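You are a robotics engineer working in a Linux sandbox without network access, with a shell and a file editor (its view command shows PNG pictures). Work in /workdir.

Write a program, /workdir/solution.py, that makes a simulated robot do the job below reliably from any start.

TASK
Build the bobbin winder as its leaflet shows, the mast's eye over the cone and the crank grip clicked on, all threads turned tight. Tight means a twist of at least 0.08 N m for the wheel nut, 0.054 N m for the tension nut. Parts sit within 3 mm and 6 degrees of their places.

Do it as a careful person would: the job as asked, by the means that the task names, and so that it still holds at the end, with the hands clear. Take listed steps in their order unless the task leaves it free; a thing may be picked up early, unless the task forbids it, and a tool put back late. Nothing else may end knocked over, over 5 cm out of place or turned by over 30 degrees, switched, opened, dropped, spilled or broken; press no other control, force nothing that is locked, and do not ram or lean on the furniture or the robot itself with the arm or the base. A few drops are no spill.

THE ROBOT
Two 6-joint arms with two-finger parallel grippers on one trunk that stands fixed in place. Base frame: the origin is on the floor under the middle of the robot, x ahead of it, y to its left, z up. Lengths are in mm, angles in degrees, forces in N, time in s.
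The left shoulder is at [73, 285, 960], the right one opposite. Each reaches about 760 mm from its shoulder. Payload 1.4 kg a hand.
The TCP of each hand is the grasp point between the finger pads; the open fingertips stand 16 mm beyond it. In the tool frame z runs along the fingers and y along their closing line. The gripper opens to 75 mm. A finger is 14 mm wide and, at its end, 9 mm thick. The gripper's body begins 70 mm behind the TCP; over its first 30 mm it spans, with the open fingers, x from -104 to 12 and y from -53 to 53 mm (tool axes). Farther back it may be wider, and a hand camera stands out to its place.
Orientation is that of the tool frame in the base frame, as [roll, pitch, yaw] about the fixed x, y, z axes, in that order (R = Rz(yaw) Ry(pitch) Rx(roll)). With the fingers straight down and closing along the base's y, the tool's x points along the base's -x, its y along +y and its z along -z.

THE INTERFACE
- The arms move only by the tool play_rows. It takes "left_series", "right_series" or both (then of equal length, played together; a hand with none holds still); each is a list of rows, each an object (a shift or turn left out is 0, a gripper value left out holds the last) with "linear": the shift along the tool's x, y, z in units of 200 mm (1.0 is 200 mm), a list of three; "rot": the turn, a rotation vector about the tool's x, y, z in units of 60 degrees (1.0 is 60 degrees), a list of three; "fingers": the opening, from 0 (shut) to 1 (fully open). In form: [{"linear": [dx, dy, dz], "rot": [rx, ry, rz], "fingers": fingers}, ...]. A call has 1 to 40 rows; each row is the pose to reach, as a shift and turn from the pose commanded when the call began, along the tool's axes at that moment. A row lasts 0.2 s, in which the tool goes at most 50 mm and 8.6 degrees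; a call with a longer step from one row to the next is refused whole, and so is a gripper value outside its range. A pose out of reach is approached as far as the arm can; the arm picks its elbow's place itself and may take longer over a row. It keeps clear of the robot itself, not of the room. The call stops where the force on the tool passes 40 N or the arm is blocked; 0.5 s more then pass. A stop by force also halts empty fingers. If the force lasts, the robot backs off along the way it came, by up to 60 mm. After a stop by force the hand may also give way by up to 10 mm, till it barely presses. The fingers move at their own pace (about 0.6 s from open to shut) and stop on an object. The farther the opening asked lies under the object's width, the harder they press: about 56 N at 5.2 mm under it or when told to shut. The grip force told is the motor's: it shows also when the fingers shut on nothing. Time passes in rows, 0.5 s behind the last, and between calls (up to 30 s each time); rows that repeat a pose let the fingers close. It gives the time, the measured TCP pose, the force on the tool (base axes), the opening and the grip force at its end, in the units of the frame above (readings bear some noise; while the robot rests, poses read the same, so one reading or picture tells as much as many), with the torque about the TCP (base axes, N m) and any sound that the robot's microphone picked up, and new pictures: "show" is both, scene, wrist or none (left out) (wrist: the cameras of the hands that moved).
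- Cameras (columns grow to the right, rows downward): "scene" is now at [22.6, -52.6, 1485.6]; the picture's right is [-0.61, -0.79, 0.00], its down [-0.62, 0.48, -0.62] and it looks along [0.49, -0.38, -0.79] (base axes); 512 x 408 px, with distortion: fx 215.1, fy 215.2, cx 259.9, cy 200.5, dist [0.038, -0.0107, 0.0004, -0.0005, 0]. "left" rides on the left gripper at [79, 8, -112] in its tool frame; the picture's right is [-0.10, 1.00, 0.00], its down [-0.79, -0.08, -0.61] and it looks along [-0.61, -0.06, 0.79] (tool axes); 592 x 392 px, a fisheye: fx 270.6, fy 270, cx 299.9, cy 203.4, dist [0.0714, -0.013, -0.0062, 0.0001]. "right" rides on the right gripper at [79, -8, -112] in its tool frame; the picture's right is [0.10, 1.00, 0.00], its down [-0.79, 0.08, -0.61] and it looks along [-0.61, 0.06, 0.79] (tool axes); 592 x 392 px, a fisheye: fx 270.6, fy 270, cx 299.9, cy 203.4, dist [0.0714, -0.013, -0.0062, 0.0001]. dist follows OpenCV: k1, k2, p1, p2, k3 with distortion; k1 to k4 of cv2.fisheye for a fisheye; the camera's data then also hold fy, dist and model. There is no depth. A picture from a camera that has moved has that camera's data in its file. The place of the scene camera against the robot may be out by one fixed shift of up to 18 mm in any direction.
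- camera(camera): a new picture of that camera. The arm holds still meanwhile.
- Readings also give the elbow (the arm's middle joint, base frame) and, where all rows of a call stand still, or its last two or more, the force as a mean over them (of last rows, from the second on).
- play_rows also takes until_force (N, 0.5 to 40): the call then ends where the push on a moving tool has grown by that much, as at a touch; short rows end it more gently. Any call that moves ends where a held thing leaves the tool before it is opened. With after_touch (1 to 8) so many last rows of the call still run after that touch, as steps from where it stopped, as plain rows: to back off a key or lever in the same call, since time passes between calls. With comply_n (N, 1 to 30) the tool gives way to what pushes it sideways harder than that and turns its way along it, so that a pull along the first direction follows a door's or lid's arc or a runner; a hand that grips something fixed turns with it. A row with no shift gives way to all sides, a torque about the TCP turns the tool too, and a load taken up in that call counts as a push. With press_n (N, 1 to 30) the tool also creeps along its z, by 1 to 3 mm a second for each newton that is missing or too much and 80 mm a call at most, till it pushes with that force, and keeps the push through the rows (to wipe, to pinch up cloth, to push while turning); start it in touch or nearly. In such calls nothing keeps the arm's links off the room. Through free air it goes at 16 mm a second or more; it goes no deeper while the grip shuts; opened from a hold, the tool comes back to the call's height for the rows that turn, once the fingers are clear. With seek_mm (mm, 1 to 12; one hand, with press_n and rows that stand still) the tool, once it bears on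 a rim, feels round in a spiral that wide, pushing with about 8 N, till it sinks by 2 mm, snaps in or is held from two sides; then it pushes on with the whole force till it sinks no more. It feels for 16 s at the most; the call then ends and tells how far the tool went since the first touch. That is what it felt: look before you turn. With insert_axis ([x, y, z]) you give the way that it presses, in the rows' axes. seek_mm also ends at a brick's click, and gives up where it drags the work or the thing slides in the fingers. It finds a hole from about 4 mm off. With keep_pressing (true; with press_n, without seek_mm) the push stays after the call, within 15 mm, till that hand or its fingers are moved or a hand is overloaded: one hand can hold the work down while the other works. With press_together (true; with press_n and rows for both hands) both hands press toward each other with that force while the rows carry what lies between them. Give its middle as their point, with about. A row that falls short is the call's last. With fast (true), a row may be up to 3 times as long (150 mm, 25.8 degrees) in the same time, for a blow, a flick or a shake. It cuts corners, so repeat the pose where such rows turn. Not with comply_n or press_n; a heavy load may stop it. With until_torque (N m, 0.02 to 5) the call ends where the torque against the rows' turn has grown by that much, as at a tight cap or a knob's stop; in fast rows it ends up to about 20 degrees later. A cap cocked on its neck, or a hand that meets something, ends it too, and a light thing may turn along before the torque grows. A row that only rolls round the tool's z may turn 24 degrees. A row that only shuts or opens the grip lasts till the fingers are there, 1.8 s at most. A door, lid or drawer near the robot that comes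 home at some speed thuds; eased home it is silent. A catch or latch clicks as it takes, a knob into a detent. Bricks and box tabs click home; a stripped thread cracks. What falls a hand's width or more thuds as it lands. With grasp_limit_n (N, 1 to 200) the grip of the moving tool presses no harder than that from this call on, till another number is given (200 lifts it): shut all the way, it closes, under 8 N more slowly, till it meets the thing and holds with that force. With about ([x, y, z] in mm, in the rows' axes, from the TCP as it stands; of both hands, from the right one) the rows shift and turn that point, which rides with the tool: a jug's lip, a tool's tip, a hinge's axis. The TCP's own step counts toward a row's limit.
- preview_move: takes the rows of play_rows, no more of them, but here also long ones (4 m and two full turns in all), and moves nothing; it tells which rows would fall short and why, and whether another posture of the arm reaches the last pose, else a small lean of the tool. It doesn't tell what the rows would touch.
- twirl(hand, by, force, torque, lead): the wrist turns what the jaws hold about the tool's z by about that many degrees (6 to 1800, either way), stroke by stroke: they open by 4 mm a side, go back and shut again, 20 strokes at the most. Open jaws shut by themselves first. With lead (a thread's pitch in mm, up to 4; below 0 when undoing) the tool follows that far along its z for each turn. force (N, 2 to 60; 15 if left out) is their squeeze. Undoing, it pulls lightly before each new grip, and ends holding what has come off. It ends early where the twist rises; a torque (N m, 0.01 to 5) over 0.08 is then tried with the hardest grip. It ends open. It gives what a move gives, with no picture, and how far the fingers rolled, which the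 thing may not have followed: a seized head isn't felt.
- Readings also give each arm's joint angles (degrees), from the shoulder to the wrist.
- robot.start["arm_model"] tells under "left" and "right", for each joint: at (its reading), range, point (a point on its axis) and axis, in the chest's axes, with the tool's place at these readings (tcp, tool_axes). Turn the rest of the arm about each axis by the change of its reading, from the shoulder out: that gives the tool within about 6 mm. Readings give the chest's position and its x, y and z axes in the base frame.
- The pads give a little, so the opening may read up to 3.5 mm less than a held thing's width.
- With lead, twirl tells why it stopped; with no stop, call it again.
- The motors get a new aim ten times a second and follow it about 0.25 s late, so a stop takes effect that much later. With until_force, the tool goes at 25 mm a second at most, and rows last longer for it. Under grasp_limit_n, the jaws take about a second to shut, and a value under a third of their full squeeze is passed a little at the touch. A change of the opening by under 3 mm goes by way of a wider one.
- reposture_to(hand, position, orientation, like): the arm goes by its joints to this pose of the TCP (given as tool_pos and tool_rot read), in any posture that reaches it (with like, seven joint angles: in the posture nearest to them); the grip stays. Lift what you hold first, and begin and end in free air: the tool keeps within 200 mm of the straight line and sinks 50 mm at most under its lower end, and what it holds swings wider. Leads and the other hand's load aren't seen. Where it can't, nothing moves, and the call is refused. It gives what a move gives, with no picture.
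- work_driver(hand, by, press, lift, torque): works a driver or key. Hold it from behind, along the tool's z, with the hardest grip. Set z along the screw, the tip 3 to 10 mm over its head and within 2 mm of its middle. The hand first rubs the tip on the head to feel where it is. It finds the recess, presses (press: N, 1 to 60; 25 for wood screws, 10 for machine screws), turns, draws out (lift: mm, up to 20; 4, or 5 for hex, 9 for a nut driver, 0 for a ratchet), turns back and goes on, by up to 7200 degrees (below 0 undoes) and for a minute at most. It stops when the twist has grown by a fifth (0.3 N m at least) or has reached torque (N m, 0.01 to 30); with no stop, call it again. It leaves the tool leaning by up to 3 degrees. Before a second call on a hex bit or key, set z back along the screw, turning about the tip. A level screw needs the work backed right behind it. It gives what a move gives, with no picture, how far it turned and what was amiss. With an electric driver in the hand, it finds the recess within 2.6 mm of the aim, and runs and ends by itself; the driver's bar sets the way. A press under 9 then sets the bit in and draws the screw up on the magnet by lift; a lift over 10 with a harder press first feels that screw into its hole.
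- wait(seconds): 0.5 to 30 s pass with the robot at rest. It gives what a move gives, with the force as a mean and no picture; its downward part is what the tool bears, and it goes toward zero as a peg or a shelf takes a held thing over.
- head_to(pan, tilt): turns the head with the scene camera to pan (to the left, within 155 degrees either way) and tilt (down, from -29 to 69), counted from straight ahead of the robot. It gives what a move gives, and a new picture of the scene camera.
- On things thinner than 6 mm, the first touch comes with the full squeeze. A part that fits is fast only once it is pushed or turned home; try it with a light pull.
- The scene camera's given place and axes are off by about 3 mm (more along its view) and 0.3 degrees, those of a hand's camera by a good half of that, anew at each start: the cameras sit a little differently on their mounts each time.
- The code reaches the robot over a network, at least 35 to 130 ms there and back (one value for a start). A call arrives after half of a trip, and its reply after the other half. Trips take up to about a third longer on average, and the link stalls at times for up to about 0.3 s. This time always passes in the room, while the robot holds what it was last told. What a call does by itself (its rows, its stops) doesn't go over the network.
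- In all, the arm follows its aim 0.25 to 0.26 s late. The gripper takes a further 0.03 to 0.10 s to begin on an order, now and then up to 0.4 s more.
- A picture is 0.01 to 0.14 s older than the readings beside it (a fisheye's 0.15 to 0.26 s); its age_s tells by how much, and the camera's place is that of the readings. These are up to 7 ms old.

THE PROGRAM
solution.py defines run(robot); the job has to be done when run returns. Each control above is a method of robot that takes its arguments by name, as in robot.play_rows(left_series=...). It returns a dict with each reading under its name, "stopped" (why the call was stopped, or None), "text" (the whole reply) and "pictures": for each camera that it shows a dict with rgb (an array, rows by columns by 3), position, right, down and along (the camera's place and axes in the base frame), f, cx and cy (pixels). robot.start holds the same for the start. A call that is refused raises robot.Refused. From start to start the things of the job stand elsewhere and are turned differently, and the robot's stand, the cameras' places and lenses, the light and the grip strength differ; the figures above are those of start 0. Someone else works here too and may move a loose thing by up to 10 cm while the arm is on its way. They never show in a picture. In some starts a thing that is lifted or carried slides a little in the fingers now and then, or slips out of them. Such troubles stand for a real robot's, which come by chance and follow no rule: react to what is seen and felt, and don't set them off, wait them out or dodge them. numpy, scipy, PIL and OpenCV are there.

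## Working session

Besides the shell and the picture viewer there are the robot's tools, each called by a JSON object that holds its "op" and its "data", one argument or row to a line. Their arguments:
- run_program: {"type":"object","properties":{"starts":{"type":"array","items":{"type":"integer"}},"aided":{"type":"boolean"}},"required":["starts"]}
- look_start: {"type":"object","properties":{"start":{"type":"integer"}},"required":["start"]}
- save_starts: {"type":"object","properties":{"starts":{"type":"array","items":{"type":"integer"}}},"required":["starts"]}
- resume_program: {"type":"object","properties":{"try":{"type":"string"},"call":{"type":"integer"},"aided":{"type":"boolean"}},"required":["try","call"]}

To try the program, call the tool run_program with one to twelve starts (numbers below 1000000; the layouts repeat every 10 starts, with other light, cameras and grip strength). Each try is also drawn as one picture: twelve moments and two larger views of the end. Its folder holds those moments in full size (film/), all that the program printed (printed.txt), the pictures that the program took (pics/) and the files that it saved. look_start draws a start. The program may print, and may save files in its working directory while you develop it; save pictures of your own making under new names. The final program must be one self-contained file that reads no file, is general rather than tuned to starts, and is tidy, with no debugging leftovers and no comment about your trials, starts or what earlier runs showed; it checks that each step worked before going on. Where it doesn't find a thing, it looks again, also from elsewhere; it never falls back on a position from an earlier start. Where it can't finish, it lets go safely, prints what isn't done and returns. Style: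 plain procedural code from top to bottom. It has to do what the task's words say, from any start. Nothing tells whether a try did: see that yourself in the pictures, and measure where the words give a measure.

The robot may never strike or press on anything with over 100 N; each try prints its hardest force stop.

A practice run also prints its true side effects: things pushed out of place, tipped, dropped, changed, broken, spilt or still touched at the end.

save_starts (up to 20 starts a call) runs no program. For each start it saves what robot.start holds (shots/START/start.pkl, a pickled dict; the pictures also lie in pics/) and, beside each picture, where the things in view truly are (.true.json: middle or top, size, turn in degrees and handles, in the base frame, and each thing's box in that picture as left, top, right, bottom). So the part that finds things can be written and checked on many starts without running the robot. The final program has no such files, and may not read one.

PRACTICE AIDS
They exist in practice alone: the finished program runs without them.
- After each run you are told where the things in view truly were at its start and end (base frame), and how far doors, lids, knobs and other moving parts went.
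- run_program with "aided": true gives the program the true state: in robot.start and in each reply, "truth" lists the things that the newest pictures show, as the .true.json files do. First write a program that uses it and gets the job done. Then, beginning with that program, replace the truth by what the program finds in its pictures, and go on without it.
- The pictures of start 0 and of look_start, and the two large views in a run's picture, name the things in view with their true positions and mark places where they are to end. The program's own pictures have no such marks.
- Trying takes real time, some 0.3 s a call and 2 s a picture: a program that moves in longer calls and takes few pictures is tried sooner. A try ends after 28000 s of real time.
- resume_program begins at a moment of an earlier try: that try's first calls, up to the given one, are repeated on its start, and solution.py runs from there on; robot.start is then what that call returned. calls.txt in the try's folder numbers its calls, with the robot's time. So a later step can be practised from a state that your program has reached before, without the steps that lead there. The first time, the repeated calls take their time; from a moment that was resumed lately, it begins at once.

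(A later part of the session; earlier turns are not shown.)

```bash
cd /workdir; cat src/g_plan.py
```

```text
# ------------------------------------------------------------------ choosing a grasp

# For each kind: its width where it is held, and how far over its foot the fingers' lowest corner may be.
GRIPS = {"washer": (22, [-2]), "wheel": (26, [13]), "wheel nut": (22, [2]), "crank grip": (17, [17]),
         "spindle": (18, [12]), "tyre": (27, [2]), "bobbin": (20, [1]), "disc": (26, [-2]), "spring": (11, [4]),
         "tension nut": (18, [2]), "rod": (6, [35, 50, 65]), "seat": (20, [10]), "cone": (29, [45, 62]),
         "mast": (4, [48, 70, 95, 120])}
EYE_HOLD = 60.0     # farther than this from the mast's stem, the fingers hold its flat eye
MAST_ARM_HOLDS = [SHAPES["mast"][2].T @ shift(0, 0, along) for along in (10, 25, 40, EYE_HOLD + 2)]
TILTS, SPINS = np.r_[-150:-20:10, -20:60:5, 60:151:10], np.arange(0, 360, 10.0)
PAD = 9.0           # from the TCP to the middle of the fingertips
MARGIN = 14.0       # by which the fingers open wider than a part
LIFT = 40.0
HOPELESS = 200.0    # a cost at which a move isn't tried


def grasps_of(part, T):
    """Tool poses in the frame of a part at T, by hold and tilt, and by spin."""
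    holds = [shift(0, 0, low) for low in GRIPS[part.kind][1]] + (MAST_ARM_HOLDS if part.kind == "mast" else [])
    holds = np.array([hold @ turn("z", heading((T @ hold)[2])) for hold in holds])
    height = 7 * (abs(np.cos(np.radians(TILTS))) + abs(np.sin(np.radians(TILTS))))
    tilted = shift(0, 0, height) @ pointing(0, TILTS) @ shift(0, 0, -PAD)
    return (holds[:, None, None] @ turn("z", SPINS) @ tilted[:, None]).reshape(-1, len(SPINS), 4, 4)


def off_axis(grasps):
    return norm(apply(grasps, [(0, 0, PAD)])[..., 0, :2], axis=-1)


def floor_under(points, below, part):
    """The height of the table, or of the highest flat top lower than below, under each point."""
    floor = np.full(points.shape[:-1], TABLE)
    for thing in job.things:
        for s in placed(thing.shape[:1], thing.T) if thing is not part and upright(thing) else ():
            if s.r[0] + s.half.min() > 20:
                top = s.T[2, 3] + s.z[1]
                over = norm(np.maximum(abs(apply(inv(s.T), points)[..., :2]) - s.half, 0), axis=-1) < s.r[0] + 2
                floor = np.where(over & (top < below), np.maximum(floor, top), floor)
    return floor


def over_floor(tools, part):
    """How far the tools must be raised to clear what the part lies on, and how far the fingertips then reach under their middle."""
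    half = GRIPS[part.kind][0] / 2
    tips = apply(tools, [(x, side * (half + y), 16) for y in (1, 5 + MARGIN / 2) for side in (1, -1) for x in (7, -7)]
                 + [(x, side * (half + 8 + MARGIN / 2), z) for side in (1, -1) for x, z in FINGER_STEPS])
    middle = apply(tools, [(0, 0, PAD)])[..., 2]
    floor = floor_under(tips, middle + 2, part)
    lift = np.maximum((floor - tips[..., 2]).max(-1), 0)
    higher = np.maximum(tips[..., :2, 2].min(-1), tips[..., 2:4, 2].min(-1))
    return lift, np.maximum(middle[..., 0], floor.max(-1) + 3) - lift - higher


def tools_for(part, T, grasps):
    return shift(0, 0, over_floor(T @ grasps, part)[0]) @ T @ grasps


def backed_off(tools):
    return shift(0, 0, 12) @ tools @ shift(0, 0, -40)


def crowding(middles, radii, slabs):
    """The cost of coming near the slabs; the first axis counts the poses along one way."""
    return 30 * np.sum(np.exp(-np.maximum(clearance(middles, radii, slabs, 15.0).min(0), -12) / 3) - np.exp(-5), -1)


def opening(part):
    return GRIPS[part.kind][0] + MARGIN


def rate_tools(hand, tools, width, rise, slabs, own=()):
    """The cost of coming to each tool pose at this opening, and of going up from it by rise."""
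    ways = np.array([shift(0, 0, 4) @ tools, tools @ shift(0, 0, -18), backed_off(tools)]
                    + [shift(0, 0, up) @ tools for up in np.linspace(0, rise, int(rise / 30) + 2)[1:]])
    q = joints_for(hand, ways)
    room, cost = room_in_joints(hand, q).min(0), np.full(tools.shape[:-2], np.inf)
    fine = (room > 0) & (tools[..., 2, 2] < 0.1)
    for some in np.array_split(np.flatnonzero(fine), fine.sum() // 400 + 1) if fine.any() else ():
        joints, count = q.reshape(len(ways), -1, 6)[:, some], 2 * len(FINGER_BALLS)
        middles, radii = arm_balls(hand, joints, hand_balls(width))
        cost.flat[some] = (crowding(middles[..., :count, :], radii[:count], slabs[1:]) + crowding(middles[:3], radii, own)
                           + crowding(middles[..., count:, :], radii[count:] + 3, slabs)
                           + np.maximum(8 - room.flat[some], 0) ** 2 / 3 + np.sum((joints[0, :, 4:] / (45, 75)) ** 2, -1))
    return cost


def rate_sight(hand, tools, spots, part):
    """The cost of what stands between the hand's camera and these spots."""
    eyes = (tools @ mount(hand))[..., :3, 3]
    return 1.5 * np.maximum(8 - sight_gaps(eyes, spots[..., None, :], obstacles(skip=[part], room=False)), 0)


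def rate_taking(hand, part, T, skip=(), to_mount=False):
    """The grasps with which a part at T can be taken, and their costs."""
    grasps = grasps_of(part, T)
    if to_mount:
        grasps = grasps[rate_aiming(hand, part, grasps).min(1) < 50]
    lift, bite = over_floor(T @ grasps, part)
    tools, cost, fine = shift(0, 0, lift) @ T @ grasps, np.full(bite.shape, np.inf), bite > 0.3
    cost[fine] = 40 * np.exp(-bite[fine] / 1.2) + rate_tools(
        hand, tools[fine], opening(part), LIFT, obstacles(hand, [part, *skip], parked=True), slabs_of([(s, 0) for s in placed(part.shape, T)]))
    cost += (off_axis(grasps) / 20) ** 2 + 60 * (off_axis(grasps) > EYE_HOLD) * (1 - grasps[..., 2, 1] ** 2)
    for missed in part.missed:
        cost += 25 * (norm((tools - missed)[..., :3, :3], axis=(-2, -1)) < 0.6)
    fine = cost < HOPELESS
    if fine.any():
        cost[fine] += rate_sight(hand, tools[fine], apply(tools[fine], [(0, 0, PAD)])[:, 0], part)
    if len(part.shape) == 1:
        fine &= cost == cost.min(1, keepdims=True)
    order = np.argsort(cost[fine])[:200]
    return grasps[fine][order], cost[fine][order]


def rate_aiming(hand, part, grasps):
    """The cost of guiding a part's foot in these grasps: the camera must show it, steeply, but past the fingers and the cone's own top."""
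    eye = grasps @ mount(hand)
    slant = np.degrees(np.arccos(unit(eye[..., :3, 3])[..., 2]))
    sideways, down, _ = np.moveaxis(unit(inv(eye)[..., :3, 3]), -1, 0)
    lowest = -0.15 if part.kind == "mast" else 0.15
    return ((slant / 55) ** 8 + (part.kind == "cone") * 2 * np.maximum(25 - slant, 0) + (norm(grasps[..., :3, 3], axis=-1) / 50) ** 2
            + (off_axis(grasps) / 3) ** 2 + 200 * np.maximum(np.maximum(down - lowest, -0.55 - down), np.maximum(abs(sideways) - 0.4, 0)))


def rate_putting(hand, part, grasps, goal):
    """The cost of bringing the part to each of the goal's poses (columns) in each grasp (rows)."""
    tools = goal.poses @ grasps[:, None]
    cost = rate_tools(hand, tools, opening(part), goal.rise, obstacles(hand, [part], parked=True)) + goal.costs
    fine = cost < HOPELESS
    if goal.step and fine.any():
        up = shift(0, 0, goal.step.mouth - goal.step.rest + 4)
        cost[fine] += rate_sight(hand, up @ tools[fine], (up @ goal.poses[0])[:3, 3], part)
        cost += rate_aiming(hand, part, grasps)[:, None]
    return cost


def with_stroke(cost):
    """Adds to the cost of each spin that of turning on clockwise from it."""
    ahead = np.maximum.accumulate([np.roll(cost, k, -1) for k in range(1, 17)])
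    return cost + 0.6 * np.minimum(ahead - np.minimum(cost, HOPELESS), 60).clip(0).mean(0)


def rate_carrying(part, T, goal):
    """For each of the goal's poses, the best plan to bring the part there from T."""
    plans = [Record(cost=np.inf, to=to) for to in goal.poses]
    for hand in HANDS:
        grasps, taking = rate_taking(hand, part, T, to_mount=goal.step and part.kind == "mast")
        if len(grasps):
            putting = rate_putting(hand, part, grasps, goal)
            costs = taking[:, None] + (with_stroke(putting) if goal.step and goal.step.twist else putting)
            for plan, column in zip(plans, costs.T):
                if column.min() < plan.cost:
                    vars(plan).update(cost=column.min(), hand=hand, grasp=grasps[np.argmin(column)])
    return plans


def cheapest(plans):
    return min(plans, key=lambda plan: plan.cost, default=Record(cost=np.inf))


def rate_turning(mast, goal):
    """For each way round that the mast can stand in its socket, the cost of lifting it out and in again until it stands right."""
    moves = np.array([[plan.cost + 20 for plan in rate_carrying(mast, T, goal)] for T in goal.poses])
    costs = np.array([0, 150, 150, 150.0])
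    for _ in range(3):
        costs = np.minimum(costs, (moves + costs).min(1))
    return costs


def goal_of(step, part):
    """The poses in which a step may leave its part, with their costs and the height to come down from."""
    yaws, costs = SPINS, 0.0
    if step.kind == "wheel":
        yaws = np.arange(100.0, 261, 20)
        costs = (abs(wrap(heading(job.base.T[:3, 0]) + yaws - heading(-job.base.T[:3, 3]))) / 60) ** 2
    if step.kind == "mast":
        yaws = np.arange(0, 360, 90.0)
    place = apply(first(step.host).T, (*step.at, step.rest))
    goal = Record(poses=pose(job.base.T[:3, :3], place) @ turn("z", yaws), costs=costs, rise=step.top - step.rest + 15, step=step)
    if step.kind == "mast":
        goal.costs = part.turning = rate_turning(part, goal) if part.turning is None else part.turning
    return goal


def free_places(part, count):
    """A goal of some poses in which the part can rest on the table, away from everything else."""
    rests = np.eye(4)[None]
    if part.kind == "wheel":
        rests = turn("z", np.arange(0, 360, 45))
    if part.kind == "mast":
        rests = (turn("z", np.arange(0, 360, 20))[:, None] @ shift(-90, 0, 5.6) @ turn("y", 91)
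                 @ turn("z", np.array([94, -94, 120, -120]) - heading(MAST_EYE))).reshape(-1, 4, 4)
    x, y = np.meshgrid(np.arange(-400, -20, 20.0), np.arange(60 - job.wall, -10, 20.0))
    poses = (job.bench @ shift(x.ravel(), y.ravel(), 0)[:, None] @ rests).reshape(-1, 4, 4)
    poses[:, 2, 3] += TABLE - job.bench[2, 3]
    poses = np.random.default_rng(len(job.sightings)).permutation(poses)[:4000]
    balls = part_balls(part.shape)
    middles = apply(poses, balls[:, :3])
    gaps = clearance(middles, balls[:, 3], obstacles(skip=[part])[1:], 70.0).min(-1)
    reach = np.min([norm(middles.mean(1) - shoulder(hand), axis=-1) for hand in HANDS], 0)
    costs = 40 * np.exp(-gaps / 14) + 100 * (~on_bench(middles, 25).all(1) | (middles[..., 0].min(1) < 270) | (gaps < 12))
    chosen = np.argsort(np.round((costs + ((reach - 460) / 60) ** 2) / 5), kind="stable")[:count]
    raised = (part.kind == "mast") * (apply(poses[chosen], [(*MAST_EYE, MAST_TOP)])[:, 0, 2] > TABLE + 20)
    return Record(poses=poses[chosen], costs=costs[chosen] + 30 * raised, rise=LIFT, step=None)


def plan_detour(part, goal):
    """The best plan to lay the part down elsewhere; with a goal, its cost includes that of taking the part on from there."""
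    plans = sorted(rate_carrying(part, part.T, free_places(part, 100 if part.kind == "mast" else 12)), key=lambda plan: plan.cost)
    plans = [plan for plan in plans[:40] if plan.cost < min(plans[0].cost + 40, HOPELESS)]
    for plan in plans:
        plan.first_leg = plan.cost
        plan.cost += min(cheapest(rate_carrying(part, plan.to, goal)).cost, HOPELESS) if goal else 0.0
    return cheapest(plans)


def plan_drag(part):
    """The best plan to set the shut fingertips on a flat part, and to draw it over the table to a handier place."""
    spots = (apply(part.T, [(0, 0, 8), (0, 0, 22), (0, 0, 36)]) + 4.5 * UP if part.kind == "mast"
             else apply(part.T, [(0, 0, part.shape[0].z[-1])]))
    balls, ways = part_balls(placed(part.shape, part.T)), 80 * turn("z", np.arange(0, 360, 20))[:, :3, 0]
    swept = balls[:, :3] + np.linspace(0.3, 1.1, 4)[:, None, None, None] * ways[:, None]
    ends = spots.mean(0) + ways
    costs = (crowding(swept, balls[:, 3], obstacles(skip=[part])[1:]) + 200 * ~on_bench(ends, 40)
             + np.min([norm(ends - shoulder(hand), axis=1) for hand in HANDS], 0) / 4
             + 40 * np.exp(-(apply(inv(job.bench), ends)[:, 1] + job.wall) / 60))
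    way, plans = ways[np.argmin(costs)], []
    yaw, tilt, roll = (a.ravel() for a in np.meshgrid(range(-60, 61, 15), [0, 15, 30, 40, 45, 50, 55], range(-90, 91, 30)))
    for hand in HANDS:
        turns = pointing(heading(spots[0] - shoulder(hand)) + yaw, tilt) @ turn("z", roll)
        corners = apply(turns, [(x, y, 16) for x in (7, -7) for y in (5, -5)])
        weights = np.exp(corners[..., 2:].min(1, keepdims=True) - corners[..., 2:])
        tools = pose(place=spots[:, None] - 0.03 * way - (weights * corners).sum(1) / weights.sum(1)) @ turns
        slabs = obstacles(hand, [part], parked=True)
        cost = rate_tools(hand, tools, 0, 10, slabs) + rate_tools(hand, shift(*way) @ tools, 0, 10, slabs)
        plans.append(Record(cost=cost.min(), hand=hand, way=way, tool=tools.reshape(-1, 4, 4)[np.argmin(cost)]))
    return cheapest(plans)


def hindrance(part):
    """The loose thing that lies on the part or on the base, or badly hinders taking the part, or None."""
    def cost_without(skip):
        return min(np.min(rate_taking(hand, part, part.T, skip)[1], initial=HOPELESS) for hand in HANDS)

    balls, cost = part_balls(placed(part.shape, part.T)), cost_without([])
    over_base = np.vstack([part_balls(placed([bar((-110, y, 10), (120, y, 10), 6)], job.base.T)) for y in (-48, -24, 0, 24, 48)])
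    balls = np.vstack([balls, over_base])
    for thing in sorted(job.things, key=lambda t: t.kind != "mast"):
        if thing is not part and thing.kind in GRIPS and thing.T is not None and thing.seat is None:
            slabs = slabs_of([(s, 0) for s in placed(thing.shape, thing.T)])
            on_top = clearance(balls[:, :3] + np.arange(4, 60, 5)[:, None, None] * UP, balls[:, 3], slabs).min() < 1
            near = norm(middle_of(thing) - middle_of(part)) < 220
            if on_top and not upright(thing) or near and cost > 30 and cost_without([thing]) < cost - 25:
                return thing
    return None
```

```bash
cd /workdir; cat src/h_handle.py | head -380
```

```text
# ------------------------------------------------------------------ making sure of a thing

HOLDERS = {"washer": "board", "disc": "board", "rod": "block"}


def recalibrate():
    calibrate()
    for thing in job.things:
        if thing.seat is not None:
            thing.T = job.base.T @ thing.seat


def find_base_again():
    """Looks for the base round its last place. If it has moved, the earlier sightings keep the old site."""
    views = []
    for distance, search in ((260, 20), (380, 110), (380, 110)):
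        views.append(look_at(job.base.T[:3, 3] + PLATE * UP, distance, before=views))
        found = sight_base(views[-1], search, keep=False)
        if found.good:
            moved = step_of(inv(job.base.T) @ found.T)
            if norm(moved[2:5] * (2, 1, 1)) > 6:
                old = Record(T=job.base.T)
                for sighting in job.sightings:
                    sighting.site = old if sighting.site is job.base else sighting.site
                job.base.T = old.T @ motion(moved * (0, 0, 1, 1, 1, 0))
            remember(found, job.base)
            return recalibrate()
    raise Trouble("the base was not found")


def check_holder(views, holder):
    """Looks whether the board or the block has been moved."""
    stood = holder.T
    if stood is not None:
        suppose(holder, stood, 4)
        if judge(views, holder, 8).rating > 0.62:
            return
    holder.T = None
    holder.T = holder.T if find(views, holder) else stood


def find_again(thing):
    """Looks for a thing that isn't where it was: round that place first, then all over the bench."""
    last, thing.T, thing.seat = thing.T, None, None
    holder = next((t for t in job.things if t.kind == HOLDERS.get(thing.kind)), None)
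    views = [] if last is None else [look_at(np.r_[last[:2, 3], TABLE], 260)]
    for more in (list, scan_bench):
        views += more()
        if views and holder:
            check_holder(views, holder)
        if views and find(views, thing):
            return
    raise Trouble(f"the {thing.kind} was not found")


def inspect_mast(mast, hands):
    """Settles the lying mast's pose with three pictures by one hand; tells whether it is still there."""
    last, views = mast.T, [look_at(middle_of(mast), 230, hands, skip=[mast])]
    for _ in range(2):
        views.append(look_at(middle_of(mast), 230, [views[0].hand], views, [mast]))
    guesses = polish_mast(views, mast, last) + [g for g in guesses_about(views, mast) if norm((g.T - last)[:3, 3]) < 60]
    best = max(guesses, key=lambda guess: guess.rating, default=Record(rating=0, T=last, doubt=mast.doubt))
    mast.T, mast.doubt = best.T, best.doubt
    return best.rating > 0.72


def inspect(thing, hands=HANDS):
    """Makes sure of a loose thing's pose with a close look from above, and from another side if need be."""
    views = []
    if thing.T is not None and thing.kind == "mast":
        if inspect_mast(thing, hands):
            return
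    elif thing.T is not None:
        suppose(thing, thing.T, 4, 2 if thing.kind == "rod" else 0.3)
        for _ in range(2):
            views.append(look_at(middle_of(thing), 190, hands, views, [thing]))
            if thing.kind == "wheel" and sight(views[-1], thing, 10).good:
                turn_to_crank(views, thing)
            if sight(views[-1], thing, 10).good:
                return
    find_again(thing)


def anchor(view, keep=True, usual=np.eye(4)):
    """Corrects a picture's camera pose by the base in it, or else by the usual offset.

    Gives the base's offset as the arm reads it, and whether the base is missing where it should show.
    """
    found = sight_base(view, keep=keep)
    offset = found.T @ inv(job.base.T) if found.score > 0.5 and found.count > 25 else usual
    view.T = inv(offset) @ view.T
    return offset, found.score <= 0.5 and found.count > 90


def set_seat(thing, T):
    thing.T, thing.seat = T, inv(job.base.T) @ T


def sight_crank(view, within):
    """Corrects how the wheel on its axle is turned; tells whether the crank pin showed."""
    wheel = first("wheel")
    wheel.T = job.base.T @ shift(*AXLE, STEPS[1].rest) @ turn("z", heading(wheel.seat[:3, 0]))
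    if not turn_to_crank([view], wheel, within):
        wheel.T = job.base.T @ wheel.seat
        return False
    set_seat(wheel, wheel.T)
    return True


def inspect_crank():
    views, wheel = [], first("wheel")
    for _ in range(3):
        views.append(look_at(middle_of(wheel) + 10 * UP, 190, HANDS, views, [wheel]))
        anchor(views[-1])
        if sight_crank(views[-1], 180):
            return
    raise Trouble("the crank pin was not found")


def fit_seated(views, part, T):
    """Fits a part that should sit at T in all these pictures; gives its mean score and pose."""
    cover, play = others(part, T[:3, 3]), {"rod": 6.5, "mast": 3.0}.get(part.kind)
    doubt = {"cone": (1, 1, 1.5, 3, 3, 1), "mast": (0.7, 0.7, 4, 0.6, 0.6, 1)}.get(part.kind, (1, 1, 1.5, 0.6, 0.6, 1))
    T = leaning(views, part.shape, T, play, cover) if play else T
    fits = [fit(view, part.shape, T, doubt, 0, cover) for view in views]
    return Record(score=np.mean([found.score * (found.count > 15) for found in fits]),
                  T=T @ motion(np.mean([step_of(inv(T) @ found.T) for found in fits], 0)))


def rod_pose():
    return job.base.T @ shift(*HOLE, STEPS[11].rest)


def sight_rod(view):
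    """Corrects how the rod leans in its wide hole, if the picture clearly shows another lean."""
    rod = first("rod")
    found, known = fit_seated([view], rod, rod_pose()), fit(view, rod.shape, rod.T, np.full(6, 0.3), 0, others(rod, rod.T[:3, 3]))
    if found.score > max(0.45, known.score + 0.1) and known.count > 40:
        set_seat(rod, found.T)


def held_doubt(part, hand):
    """How a part may lie otherwise in the fingers, and the likeliest shift. A small part's distance hardly shows, and is kept."""
    ray = unit(part.grasped[:3, 3] - mount(hand)[:3, 3])
    likely, unlikely = 1.5 * np.cross(ray, (0, 1, 0)), 0.25 * ray
    if part.kind == "mast":
        likely, unlikely = 2 * part.axis, 0.5 * np.cross(part.axis, (0, 1, 0))
    if part.kind == "cone":
        likely, unlikely = 4 * part.axis, 2 * np.cross(part.axis, (0, 1, 0))
    moves = np.array([(0, 0, 0, *likely), (0, 0, 0, *unlikely), (0, 0, 0, 0, 1, 0), (0.5, 0, 0, 0, 0, 0), (0, 1, 0, 0, 0, 0), (0, 0, 0.5, 0, 0, 0)])
    steps = step_of(inv(part.grasped) @ shift(0, 0, PAD) @ motion(moves) @ shift(0, 0, -PAD) @ part.grasped)
    spin = np.diag([0, 0, 2.0 * (part.kind in ("mast", "wheel")), 0, 0, 0]) ** 2
    return steps.T @ steps + spin + 1e-4 * np.eye(6), likely


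def sight_held(view, part, touching=False):
    """Corrects the pose of a part in the hand, which may have slid or, if it is long, swung there on the way."""
    if not has_hold(view.hand):
        raise Trouble(f"the {part.kind} has left the hand")
    T, (doubt, likely) = view.T @ inv(mount(view.hand)), held_doubt(part, view.hand)
    cover, pads = others(part, T[:3, 3]), T @ shift(0, 0, PAD)
    starts = np.array([(share, side) for share in ((0, 1, -1, 2, -2) if part.kind in ("mast", "cone") else (0, 1, -1))
                       for side in ((0, 1.5, -1.5) if part.kind == "mast" else (0,))])
    fits = [fit(view, part.shape, T @ shift(*share * likely + (0, side, 0)) @ part.grasped, doubt, 0, cover) for share, side in starts]
    found = fits[np.argmax([f.score for f in fits] - abs(starts) @ (0.04, 0.02))]
    if found.score < 0.75 * part.clearness and not touching:
        swings = (0, -7, 7, -15, 15, -25, 25) if part.kind in ("mast", "cone", "rod", "wheel") else (0,)
        slips = [(down, angle) for down in (0, 3, 6, 10) for angle in swings]
        fits = [fit(view, part.shape, shift(0, 0, -down) @ pads @ turn("y", angle) @ inv(pads) @ T @ part.grasped, 2 * doubt, 0, cover)
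                for down, angle in slips]
        again = fits[np.argmax([f.score for f in fits] - abs(np.array(slips)) @ (0.004, 0.006))]
        if again.score > max(found.score + 0.2, 0.5):
            part.slid += norm(((inv(T) @ again.T) - part.grasped)[:3, 3])
            found, part.grasped = again, inv(T) @ again.T
    part.in_hand = inv(T) @ found.T
    return found


# ------------------------------------------------------------------ taking and laying down

def note_hold(part, before, grasp):
    """Notes a part's pose in the hand once the pads have closed: in their middle, and square to them."""
    pad = apply(grasp, (0, 0, PAD))
    axis = before[:3, :3] @ (UP if off_axis(grasp) < 5 else np.r_[MAST_EYE, 0])
    part.axis, part.clearness, part.slid = unit(axis * (1, 0, 1)), 0.5, 0.0
    square = aligned(axis, part.axis)
    if off_axis(grasp) > EYE_HOLD:
        square = aligned(before[:3, 2], np.sign(before[1, 2]) * np.array([0, 1.0, 0]))
    part.in_hand = part.grasped = shift(0, 0, PAD) @ square @ shift(0, -apply(before, pad)[1], -PAD) @ before


def approach(hand, part, grasp):
    """Brings the open fingers round the part by sight. A second look counts half, since the fingers then hide some of it."""
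    height, touch = middle_of(part)[2], over_floor(part.T @ grasp, part)[0] > 1
    travel(hand, backed_off(tools_for(part, part.T, grasp)), opening(part))
    for search, share in ((8, 1.0), (0, 0.5)):
        seen, part.T = part.T, shift(0, 0, height - middle_of(part)[2]) @ part.T
        found = fit_thing(look(hand), part, search)
        good = found.good or found.score > 0.55
        part.T = seen @ motion(good * share * step_of(inv(seen) @ found.T))
        if search and not good and part.seat is None:
            raise Trouble(f"the {part.kind} isn't where it was")
        target = shift(0, 0, 4 * touch) @ tools_for(part, part.T, grasp)
        if norm((tool(hand) - target)[:3, 3] * (1, 1, 1 - 0.6 * touch)) > 1.6:
            arrive(hand, target)
    if touch:
        land(hand, tools_for(part, part.T, grasp), PAD * UP, 2)
        relax(hand)


def pick(hand, part, grasp, lift=True):
    """Takes a part in this grasp, and lifts it. A grasp that fails is shunned from then on."""
    arm, width = job.arms[hand], GRIPS[part.kind][0]
    part.missed.append(part.T @ grasp)
    approach(hand, part, grasp)
    before = inv(tool(hand)) @ part.T
    grip(hand, 0)
    if not (has_hold(hand) and 0.6 * width - 2 < arm.width < 1.3 * width + 7):
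        part.seat = None
        raise Trouble(f"the fingers missed the {part.kind}")
    part.missed.pop()
    note_hold(part, before, grasp)
    arm.holds = part
    if lift:
        part.seat = None
        slide(hand, shift(0, 0, LIFT) @ tool(hand), 8)
        part.clearness = sight_held(look(hand), part).score


def back_away(hand):
    """Draws the hand a little away from where it is, on the freest of a few ways."""
    T = tool(hand)
    ways = np.array([backed_off(T), T @ shift(0, 0, -30), shift(0, 0, 35) @ T, shift(*25 * unit(shoulder(hand) - T[:3, 3]) + 12 * UP) @ T])
    gaps = gaps_at(hand, ways, job.arms[hand].width, obstacles(hand), load_of(hand)).min(-1)
    slide(hand, ways[np.argmax(np.minimum(gaps, 1))], 10)


def let_go(hand):
    """Opens the hand where it is and draws it away."""
    arm = job.arms[hand]
    relax(hand)
    if arm.holds:
        arm.holds.T = where(arm.holds)
    grip(hand, arm.width + MARGIN)
    arm.holds = None
    back_away(hand)


def lay_down(hand, part, T):
    """Lays the held part on the table in the pose T."""
    travel(hand, shift(0, 0, 25) @ T @ inv(part.in_hand))
    sight_held(look(hand), part)
    slide(hand, shift(0, 0, 6) @ T @ inv(part.in_hand), 6)
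    land(hand, T @ inv(part.in_hand), PAD * UP, 2)
    let_go(hand)
    suppose(part, T, 3)


def put_away(hand):
    """Lays the held part on a free place."""
    part = job.arms[hand].holds
    places = free_places(part, 60)
    costs = rate_putting(hand, part, inv(part.in_hand)[None], places)[0]
    if costs.min() > HOPELESS:
        raise Trouble(f"there is no place for the {part.kind}")
    lay_down(hand, part, places.poses[np.argmin(costs)])


def move_aside(part, plan):
    pick(plan.hand, part, plan.grasp)
    lay_down(plan.hand, part, plan.to)


def drag(part, plan):
    hand, before = plan.hand, part.T
    travel(hand, backed_off(plan.tool), 0)
    suppose(part, before, 4, 1, 2)
    sight(look(hand), part, 8)
    T = shift(*(middle_of(part) - middle_of(Record(**{**vars(part), "T": before})))) @ plan.tool
    land(hand, T, 16 * UP, 3)
    force_through(hand, loaded(hand, pose(place=np.linspace(0, 1, 14)[:, None] * plan.way) @ tool(hand), 16 * UP, -3 * UP))
    part.T = shift(*plan.way) @ part.T
    relax(hand)
    back_away(hand)


def fetch(part, step):
    """Takes the part in a grasp that suits its step. What hinders is laid aside, and so is the part if it needs another grasp."""
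    for moves in range(6):
        goal = goal_of(step, part)
        if part.seat is None:
            nearest = cheapest(rate_carrying(part, part.T, goal) if part.T is not None else [])
            inspect(part, [nearest.hand] if nearest.cost < HOPELESS else HANDS)
        else:
            suppose(part, part.T, 2, 0.5, 1)
        hinders = hindrance(part)
        if hinders:
            inspect(hinders)
            detour = plan_detour(hinders, None)
            if detour.cost < HOPELESS:
                move_aside(hinders, detour)
                continue
        plan = cheapest(rate_carrying(part, part.T, goal))
        detour = plan_detour(part, goal) if plan.cost > 40 and part.seat is None else cheapest([])
        if detour.cost + 10 + 8 * moves < plan.cost:
            move_aside(part, detour)
        elif plan.cost < HOPELESS:
            pick(plan.hand, part, plan.grasp, part.seat is None or part.kind == "mast")
            return plan.hand
        else:
            break
    raise Trouble(f"no hand can bring the {part.kind} to its place")


# ------------------------------------------------------------------ fitting a part on

def plan_work(hand, part, step):
    """Chooses how the held part is turned on its way in, differently at each attempt, and how far a nut is turned in a stroke."""
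    goal = goal_of(step, part)
    costs = rate_putting(hand, part, inv(part.in_hand)[None], goal)[0]
    best = np.argmin((with_stroke(costs) if step.twist else costs) + job.rng.uniform(0, 6 * job.attempt * (part.kind != "mast"), len(costs)))
    if costs[best] > HOPELESS:
        raise Trouble(f"the {part.kind} can't be brought to its place in this grasp")
    stroke = 10.0 * max(np.argmin(np.r_[costs[best - np.arange(1, 17)] < costs[best] + 25, False]), 4) if step.twist else 0.0
    T = where(part) if part.seat is not None and not step.twist else goal.poses[best]
    return Record(hand=hand, part=part, step=step, yaw=yaw_on_base(T), stroke=stroke, offset=np.eye(4), error=np.zeros(3),
                  mouth=mouth_of(step), seat=step.rest - step.mouth, clear={"crank grip": 20.0, "seat": 34.0}.get(step.kind, 14.0))


def yaw_on_base(T):
    return heading((inv(job.base.T) @ T)[:3, 0])


def mouth_of(step):
    return pose(job.base.T[:3, :3], apply(first(step.host).T, (*step.at, step.mouth)))


def foot_of(work):
    """The place of the held part's foot, from the mouth."""
    return apply(inv(work.mouth) @ where(work.part) @ turn("z", -work.yaw), work.error)


def tool_over(work, place, turned=0.0):
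    """The tool's pose with the held part's foot at this place, and turned clockwise by so many degrees."""
    return work.mouth @ pose(place=place) @ turn("z", -turned) @ shift(*-work.error) @ turn("z", work.yaw) @ inv(work.part.in_hand)


def measure(work, touching=False):
    """Corrects the mouth, and the part's pose in the hand, by a new picture; gives the foot's place."""
    view = look(work.hand)
    work.offset, missing = anchor(view, not touching, work.offset)
    above = foot_of(work)[2] > work.clear - 8
    if missing and above:
        raise Trouble("the base isn't where it was")
    if above and work.part.kind == "crank grip":
        sight_crank(view, 40)
    if above and work.part.kind == "seat":
        sight_rod(view)
    sight_held(view, work.part, touching)
    work.mouth = work.offset @ mouth_of(work.step)
    return foot_of(work)


def bear_down(work, newtons):
    push_down(work.hand, work.part.in_hand[:3, 3], newtons)


def rub(work, middle, radius, newtons=2.5):
    """Presses the part down and rubs its foot to and fro through this middle, in all directions."""
    beat = np.arange(1, 40)[:, None] * np.pi / 3
    angle = beat / 13 + job.rng.uniform(0, np.pi)
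    way = np.hstack([np.cos(angle), np.sin(angle), 0 * angle]) * (beat < beat[-1])
    twist = 5 * np.sin(beat[:, 0] * 4 / 13) * (work.part.kind == "mast")
    tools = pose(place=radius * np.sin(beat) * way) @ tool_over(work, (*middle[:2], foot_of(work)[2]), twist)
    force_through(work.hand, loaded(work.hand, tools, work.part.in_hand[:3, 3], newtons * (0.2 * np.cos(beat - 0.5) * way - UP)))


def withdraw(work):
```

```bash
cd /workdir; cat src/h_handle.py | tail -n +381
```

```text
    """Lifts the part off the mouth, gently. If it doesn't come, it counts as mounted."""
    relax(work.hand)
    foot = foot_of(work)
    for height in np.linspace(foot[2], work.clear, int((work.clear - foot[2]) / 9) + 2)[1:]:
        press(work.hand, tool_over(work, (*foot[:2], height), turned_by(work)), 3)
        if foot_of(work)[2] < height - 11:
            set_seat(work.part, inv(work.offset) @ where(work.part))
            raise Trouble(f"the {work.part.kind} is stuck")
    work.part.seat = None


def is_astray(work):
    foot = foot_of(work)
    return norm(foot[:2]) > {"spring": 5.5, "mast": 8}.get(work.part.kind, 12) or foot[2] < work.seat - 7


def has_entered(work):
    if -3.5 < foot_of(work)[2] < -2:
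        bear_down(work, 4)
    return foot_of(work)[2] < -3.5 and not (work.part.kind == "mast" and is_astray(work))


def lower_cone(work):
    """The cone's wide mouth needs no search: it is led down by sight and centred on its seat. Tells whether it got there."""
    aim, start = np.zeros(3), foot_of(work)[2] - work.seat
    for height in [h for h in (50, 32, 16, 5) if h < start + 6] + [-1, 4, -1, 4, -1]:
        press(work.hand, tool_over(work, aim + (work.seat + height) * UP), 4)
        foot = measure(work, True)
        if foot[2] - work.seat > height + 8:
            return False
        if height < 0 and norm(foot[:2]) < 1.3:
            break
        aim = np.clip(aim - 0.6 * foot, -4, 4) * (1, 1, 0)
    return True


def lower(work):
    """Lowers the entered part bit by bit; where it snags, it is pressed harder and rubbed.

    Tells whether it got to its seat or, the first time, so far in that it can be left to drop there.
    """
    kind, snags = work.part.kind, 0
    if kind == "seat":
        set_seat(first("rod"), rod_pose())
        work.mouth = work.offset @ mouth_of(work.step)
    middle = np.clip(0.5 * foot_of(work), -1.5, 1.5) * (1, 1, 0) * (kind != "seat")
    for _ in range(30):
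        before = foot_of(work)[2]
        if before - work.seat > 3:
            press(work.hand, tool_over(work, middle + max(before - 9, work.seat - 1) * UP), 3)
            if before - foot_of(work)[2] > 3:
                continue
        bear_down(work, (4 if before - work.seat < 5 else 3) + 2 * snags)
        foot = measure(work, True)
        if foot[2] - work.seat < 1.8 - min(GRIPS[kind][1][0], 0) + 0.5 * snags:
            return not is_astray(work)
        if before - foot[2] < 2:
            snags += 1
            if snags > (3 if foot[2] < -6 else 1):
                return foot[2] < (-14 if kind == "mast" else -8) and not is_astray(work) and work.part.seat is None
            rub(work, middle * (snags % 2 == 0), 1.5 + 0.5 * snags, 2 + 0.5 * snags)
    return False


def has_clicked():
    return [sound for sound in job.heard if sound in ("heard: snap", "heard: pop")][-1:] == ["heard: snap"]


def click_on(work):
    """Presses the crank grip until it clicks; the wheel may have turned along."""
    for newtons in (4, 8, 14, 22):
        bear_down(work, newtons)
        if has_clicked():
            foot, wheel = measure(work, True), first("wheel")
            set_seat(wheel, wheel.T @ turn("z", heading(apply(inv(wheel.T) @ mouth_of(work.step), foot))))
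            return True
    return False


def goes_home(work):
    """Whether the part that is pressed on the mouth has entered, and could then be brought to its seat."""
    return has_entered(work) and {"crank grip": click_on, "cone": lower_cone}.get(work.part.kind, lower)(work)


def turned_by(work):
    """How far the hand has turned clockwise from the start of its stroke."""
    return wrap(work.yaw - heading((inv(work.mouth) @ where(work.part))[:3, 0]) - 80) + 80


def swing(work, place, to, sink=0.0, newtons=0.0, **options):
    """Turns the hand about the nut's axis to this point of its stroke; meanwhile it sinks and presses."""
    share = np.linspace(0, 1, int(abs(to - turned_by(work)) / 7.4) + 2)[1:]
    tools = tool_over(work, place - sink * share[:, None] * UP, to + (turned_by(work) - to) * (1 - share))
    return force_through(work.hand, loaded(work.hand, tools, work.part.in_hand[:3, 3], -newtons * UP), **options)


def holds_fast(work):
    """Tries with a light pull whether the nut has caught its thread."""
    relax(work.hand)
    before = measure(work, True)
    press(work.hand, shift(0, 0, 9) @ tool(work.hand))
    return measure(work, True)[2] - before[2] < 2.5


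def catches(work, middle):
    """Turns the nut that is pressed on the thread by a stroke; tells whether it has caught."""
    rub(work, middle, 1.0)
    swing(work, np.r_[middle[:2], foot_of(work)[2]], work.stroke, newtons=2.5)
    return holds_fast(work)


def tighten(work):
    """Turns the nut that has caught, stroke by stroke, until the twist rises early in a stroke that follows a stop."""
    hand, nut, stopped = work.hand, work.part, False
    relax(hand)
    place = foot_of(work) * (0.5, 0.5, 1)
    for _ in range(int(4500 / work.stroke)):
        set_seat(nut, mouth_of(work.step) @ shift(0, 0, place[2]))
        grip(hand, GRIPS[nut.kind][0] + 10)
        swing(work, place, 0)
        grip(hand, 0, 35)
        if job.arms[hand].width < 0.7 * GRIPS[nut.kind][0]:
            break
        reply = swing(work, place, work.stroke, work.stroke / 360, until_torque=2.5 * work.step.twist)
        if reply["stopped"] and stopped and turned_by(work) < 60 and measure(work, True)[2] - work.seat < 3:
            return
        stopped, place[2] = bool(reply["stopped"]), max(place[2] - turned_by(work) / 360, work.seat - 0.5)
    raise Trouble(f"the {nut.kind} didn't get tight")


def likeliest(errors, belief):
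    """The middle of the densest cluster of weighted errors."""
    near = np.exp(-0.5 * np.sum((errors[:300, None, :2] - errors[:, :2]) ** 2, -1) / 0.7 ** 2) * belief
    weights = near[np.argmax(near.sum(1))]
    return weights @ errors / weights.sum()


def likely_errors(work):
    """Samples of how far the held part's foot may lie from where it seems: mostly along the camera's ray, or where the mast swings."""
    T, along, aside = inv(work.mouth) @ tool(work.hand), 1.2 + 0.3 * work.part.slid, 0.35
    way = unit(foot_of(work) - (T @ mount(work.hand))[:3, 3])
    if work.part.kind == "mast":
        way, along, aside = np.cross(T[:3, 1], UP), along + 0.8, 0.7
    return aside * job.rng.standard_t(3, (2000, 3)) + along * job.rng.standard_t(3, (2000, 1)) * way


def search_mouth(work):
    """Lands the held part on the mouth, and rubs it over the rim where it doesn't drop in; tells whether it went home or caught.

    A picture hardly tells how far along the camera's ray the part lies. The height of a touch does, and each miss
    rules some errors out.
    """
    hand, twist, errors = work.hand, work.step.twist, likely_errors(work)
    belief, drift = np.ones(len(errors)), np.zeros(3)
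    for attempt in range(7):
        follow(hand, way_down(hand, tool_over(work, 5 * UP - drift), 7))
        if not attempt:
            drift = np.clip(0.5 * measure(work), -1.5, 1.5) * (1, 1, 0)
        land(hand, tool_over(work, -drift), work.part.in_hand[:3, 3], 2.5)
        if not twist and goes_home(work):
            return True
        foot = measure(work, True)
        drift = np.clip(drift + 0.4 * foot, -2.5, 2.5) * (1, 1, 0)
        belief = belief * (np.exp(-0.5 * ((foot - work.error + errors)[:, 2] - 0.1) ** 2 / 0.7 ** 2) + 0.1)
        work.error, middle = likeliest(errors, belief), -0.5 * drift
        if twist and norm(foot_of(work)[:2]) < 2 and catches(work, middle):
            return True
        for radius in (2, 2.7) if not twist and foot_of(work)[2] > -5 else ():
            rub(work, middle, radius + 0.2 * attempt)
            if goes_home(work):
                return True
            middle = np.clip(middle - 0.6 * foot_of(work), -3.5, 3.5)
        belief = belief * (1 - 0.6 * np.exp(-0.5 * np.sum((errors - work.error)[:, :2] ** 2, 1) / (0.6 if twist else 1.0) ** 2))
        work.error = likeliest(errors, belief)
        withdraw(work)
        slide(hand, tool_over(work, work.clear * UP), 14)
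        measure(work)
    return False


def put_on(work):
    """Brings the held part to its seat, from where it already is if it has been let go there; a nut only onto its thread."""
    step, job.heard = work.step, []
    if work.part.seat is not None:
        measure(work, True)
        if holds_fast(work) if step.twist else goes_home(work):
            return
        withdraw(work)
    travel(work.hand, tool_over(work, (step.top - step.mouth + work.clear) * UP))
    measure(work)
    if not (lower_cone if step.kind == "cone" else search_mouth)(work):
        withdraw(work)
        raise Trouble(f"the {step.kind} didn't go on")


def fit_mounted(views, part, step, yaw):
    """Fits of a part that was let go over its place: resting there, and ever higher up."""
    rests = mouth_of(step) @ shift(0, 0, step.rest - step.mouth) @ turn("z", yaw + np.arange(0, 360, 90 if part.kind == "mast" else 360))
    fits = [fit_seated(views, part, T) for T in rests]
    best = np.argmax([found.score + 0.05 * (found is fits[0]) for found in fits])
    return [fits[best]] + [fit_seated(views, part, rests[best] @ shift(0, 0, rise)) for rise in np.arange(3, 2 + step.mouth - step.rest, 3)]


def is_seated(part, step, views):
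    """Looks from up to three sides whether the part that was let go sits in its place; if not, notes where it is."""
    yaw = 90 * np.round(yaw_on_base(part.T) / 90) if part.kind == "mast" else yaw_on_base(part.T)
    rest, tall = mouth_of(step) @ shift(0, 0, step.rest - step.mouth) @ turn("z", yaw), part.kind in ("rod", "cone", "mast")
    for count in (1, 2, 3):
        set_seat(part, rest)
        if len(views) < count:
            views.append(look_at(middle_of(part), 200 + 40 * tall, HANDS, views, [part], 1 - 0.35 * tall))
        anchor(views[-1])
        if count > 1 or part.kind not in ("rod", "mast"):
            fits = fit_mounted(views, part, step, yaw)
            best = max(fits, key=lambda found: found.score + 0.12 * (found is fits[0]))
            if best.score > 0.42 and norm((best.T - rest)[:3, 3]) < (2 if part.kind == "cone" else 2.5):
                set_seat(part, best.T)
                return True
    guesses = []
    for T, doubt, search in [(best.T, 0.5, 0)] + [(rest, 8, 16)] * (not tall):
        suppose(part, T, doubt)
        guesses.append(judge(views, part, search))
    best = max(guesses, key=lambda guess: guess.rating)
    if best.rating > 0.52:
        set_seat(part, best.T)
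        return norm((best.T - rest)[:3, 3]) < 2
    job.unknown = [(s, 0.0) for s in placed(part.shape, rest)]
    try:
        find_again(part)
    except Trouble:
        print(f"The {part.kind} shows poorly in its place, and nowhere else.")
        set_seat(part, rest)
    job.unknown = []
    return part.seat is not None


def eye_is_over_cone(mast):
    return abs(yaw_on_base(mast.T)) < 45


def fit_on(part, step):
    """One attempt at a step of the leaflet; tells whether the part then sits in its place."""
    hand = next((hand for hand in HANDS if job.arms[hand].holds is part), None)
    if not hand and part.seat is None and part.T is not None and norm((part.T - mouth_of(step))[:2, 3]) < 20:
        seated = is_seated(part, step, []) and not step.twist
    else:
        if step.host == "wheel" and not hand:
            inspect_crank()
        work = plan_work(hand or fetch(part, step), part, step)
        put_on(work)
        if step.twist:
            tighten(work)
        set_seat(part, mouth_of(step) @ shift(0, 0, work.seat) @ turn("z", work.yaw))
        let_go(work.hand)
        seated = step.kind == "crank grip" and has_clicked() or is_seated(part, step, [look(work.hand)])
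    recalibrate()
    if step.kind == "crank grip":
        return seated and has_clicked()
    return seated and (step.kind != "mast" or eye_is_over_cone(part))


def recover(keep=None):
    """Gets both hands clear after trouble, and free of any part but keep."""
    for hand, arm in job.arms.items():
        part = arm.holds
        try:
            if part and part.seat is None and has_hold(hand):
                if part is not keep:
                    put_away(hand)
            elif part or not is_parked(hand):
                let_go(hand)
        except Trouble as trouble:
            print(f"The {hand} hand didn't get clear: {trouble}")


def do_step(step):
    part = next(thing for thing in job.things if thing.kind == step.kind and not thing.done)
    for job.attempt in range(14):
        try:
            if job.attempt:
                find_base_again()
            part.done = fit_on(part, step)
            if part.done:
                return
        except Trouble as trouble:
            print(f"Trying the {step.kind} again: {trouble}")
            recover(part if job.attempt % 2 == 0 or part.kind == "rod" else None)
    raise Trouble(f"the {step.kind} could not be fitted")


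def get_ready():
    for job.attempt in range(4):
        try:
            find_parts(survey_room())
            job.unknown = []
            return
        except Trouble as trouble:
            print(f"Looking round again: {trouble}")
            recover()
    raise Trouble("the work place could not be surveyed")


def run(robot):
    to_do = list(STEPS)
    try:
        wake(robot)
        get_ready()
        while to_do:
            do_step(to_do[0])
            to_do.pop(0)
    except Trouble as trouble:
        print(f"Not done ({trouble}):", ", ".join(step.kind for step in to_do))
        recover()
    for hand in HANDS:
        try:
            park(hand)
        except Trouble as trouble:
            print(f"The {hand} hand isn't parked: {trouble}")
```

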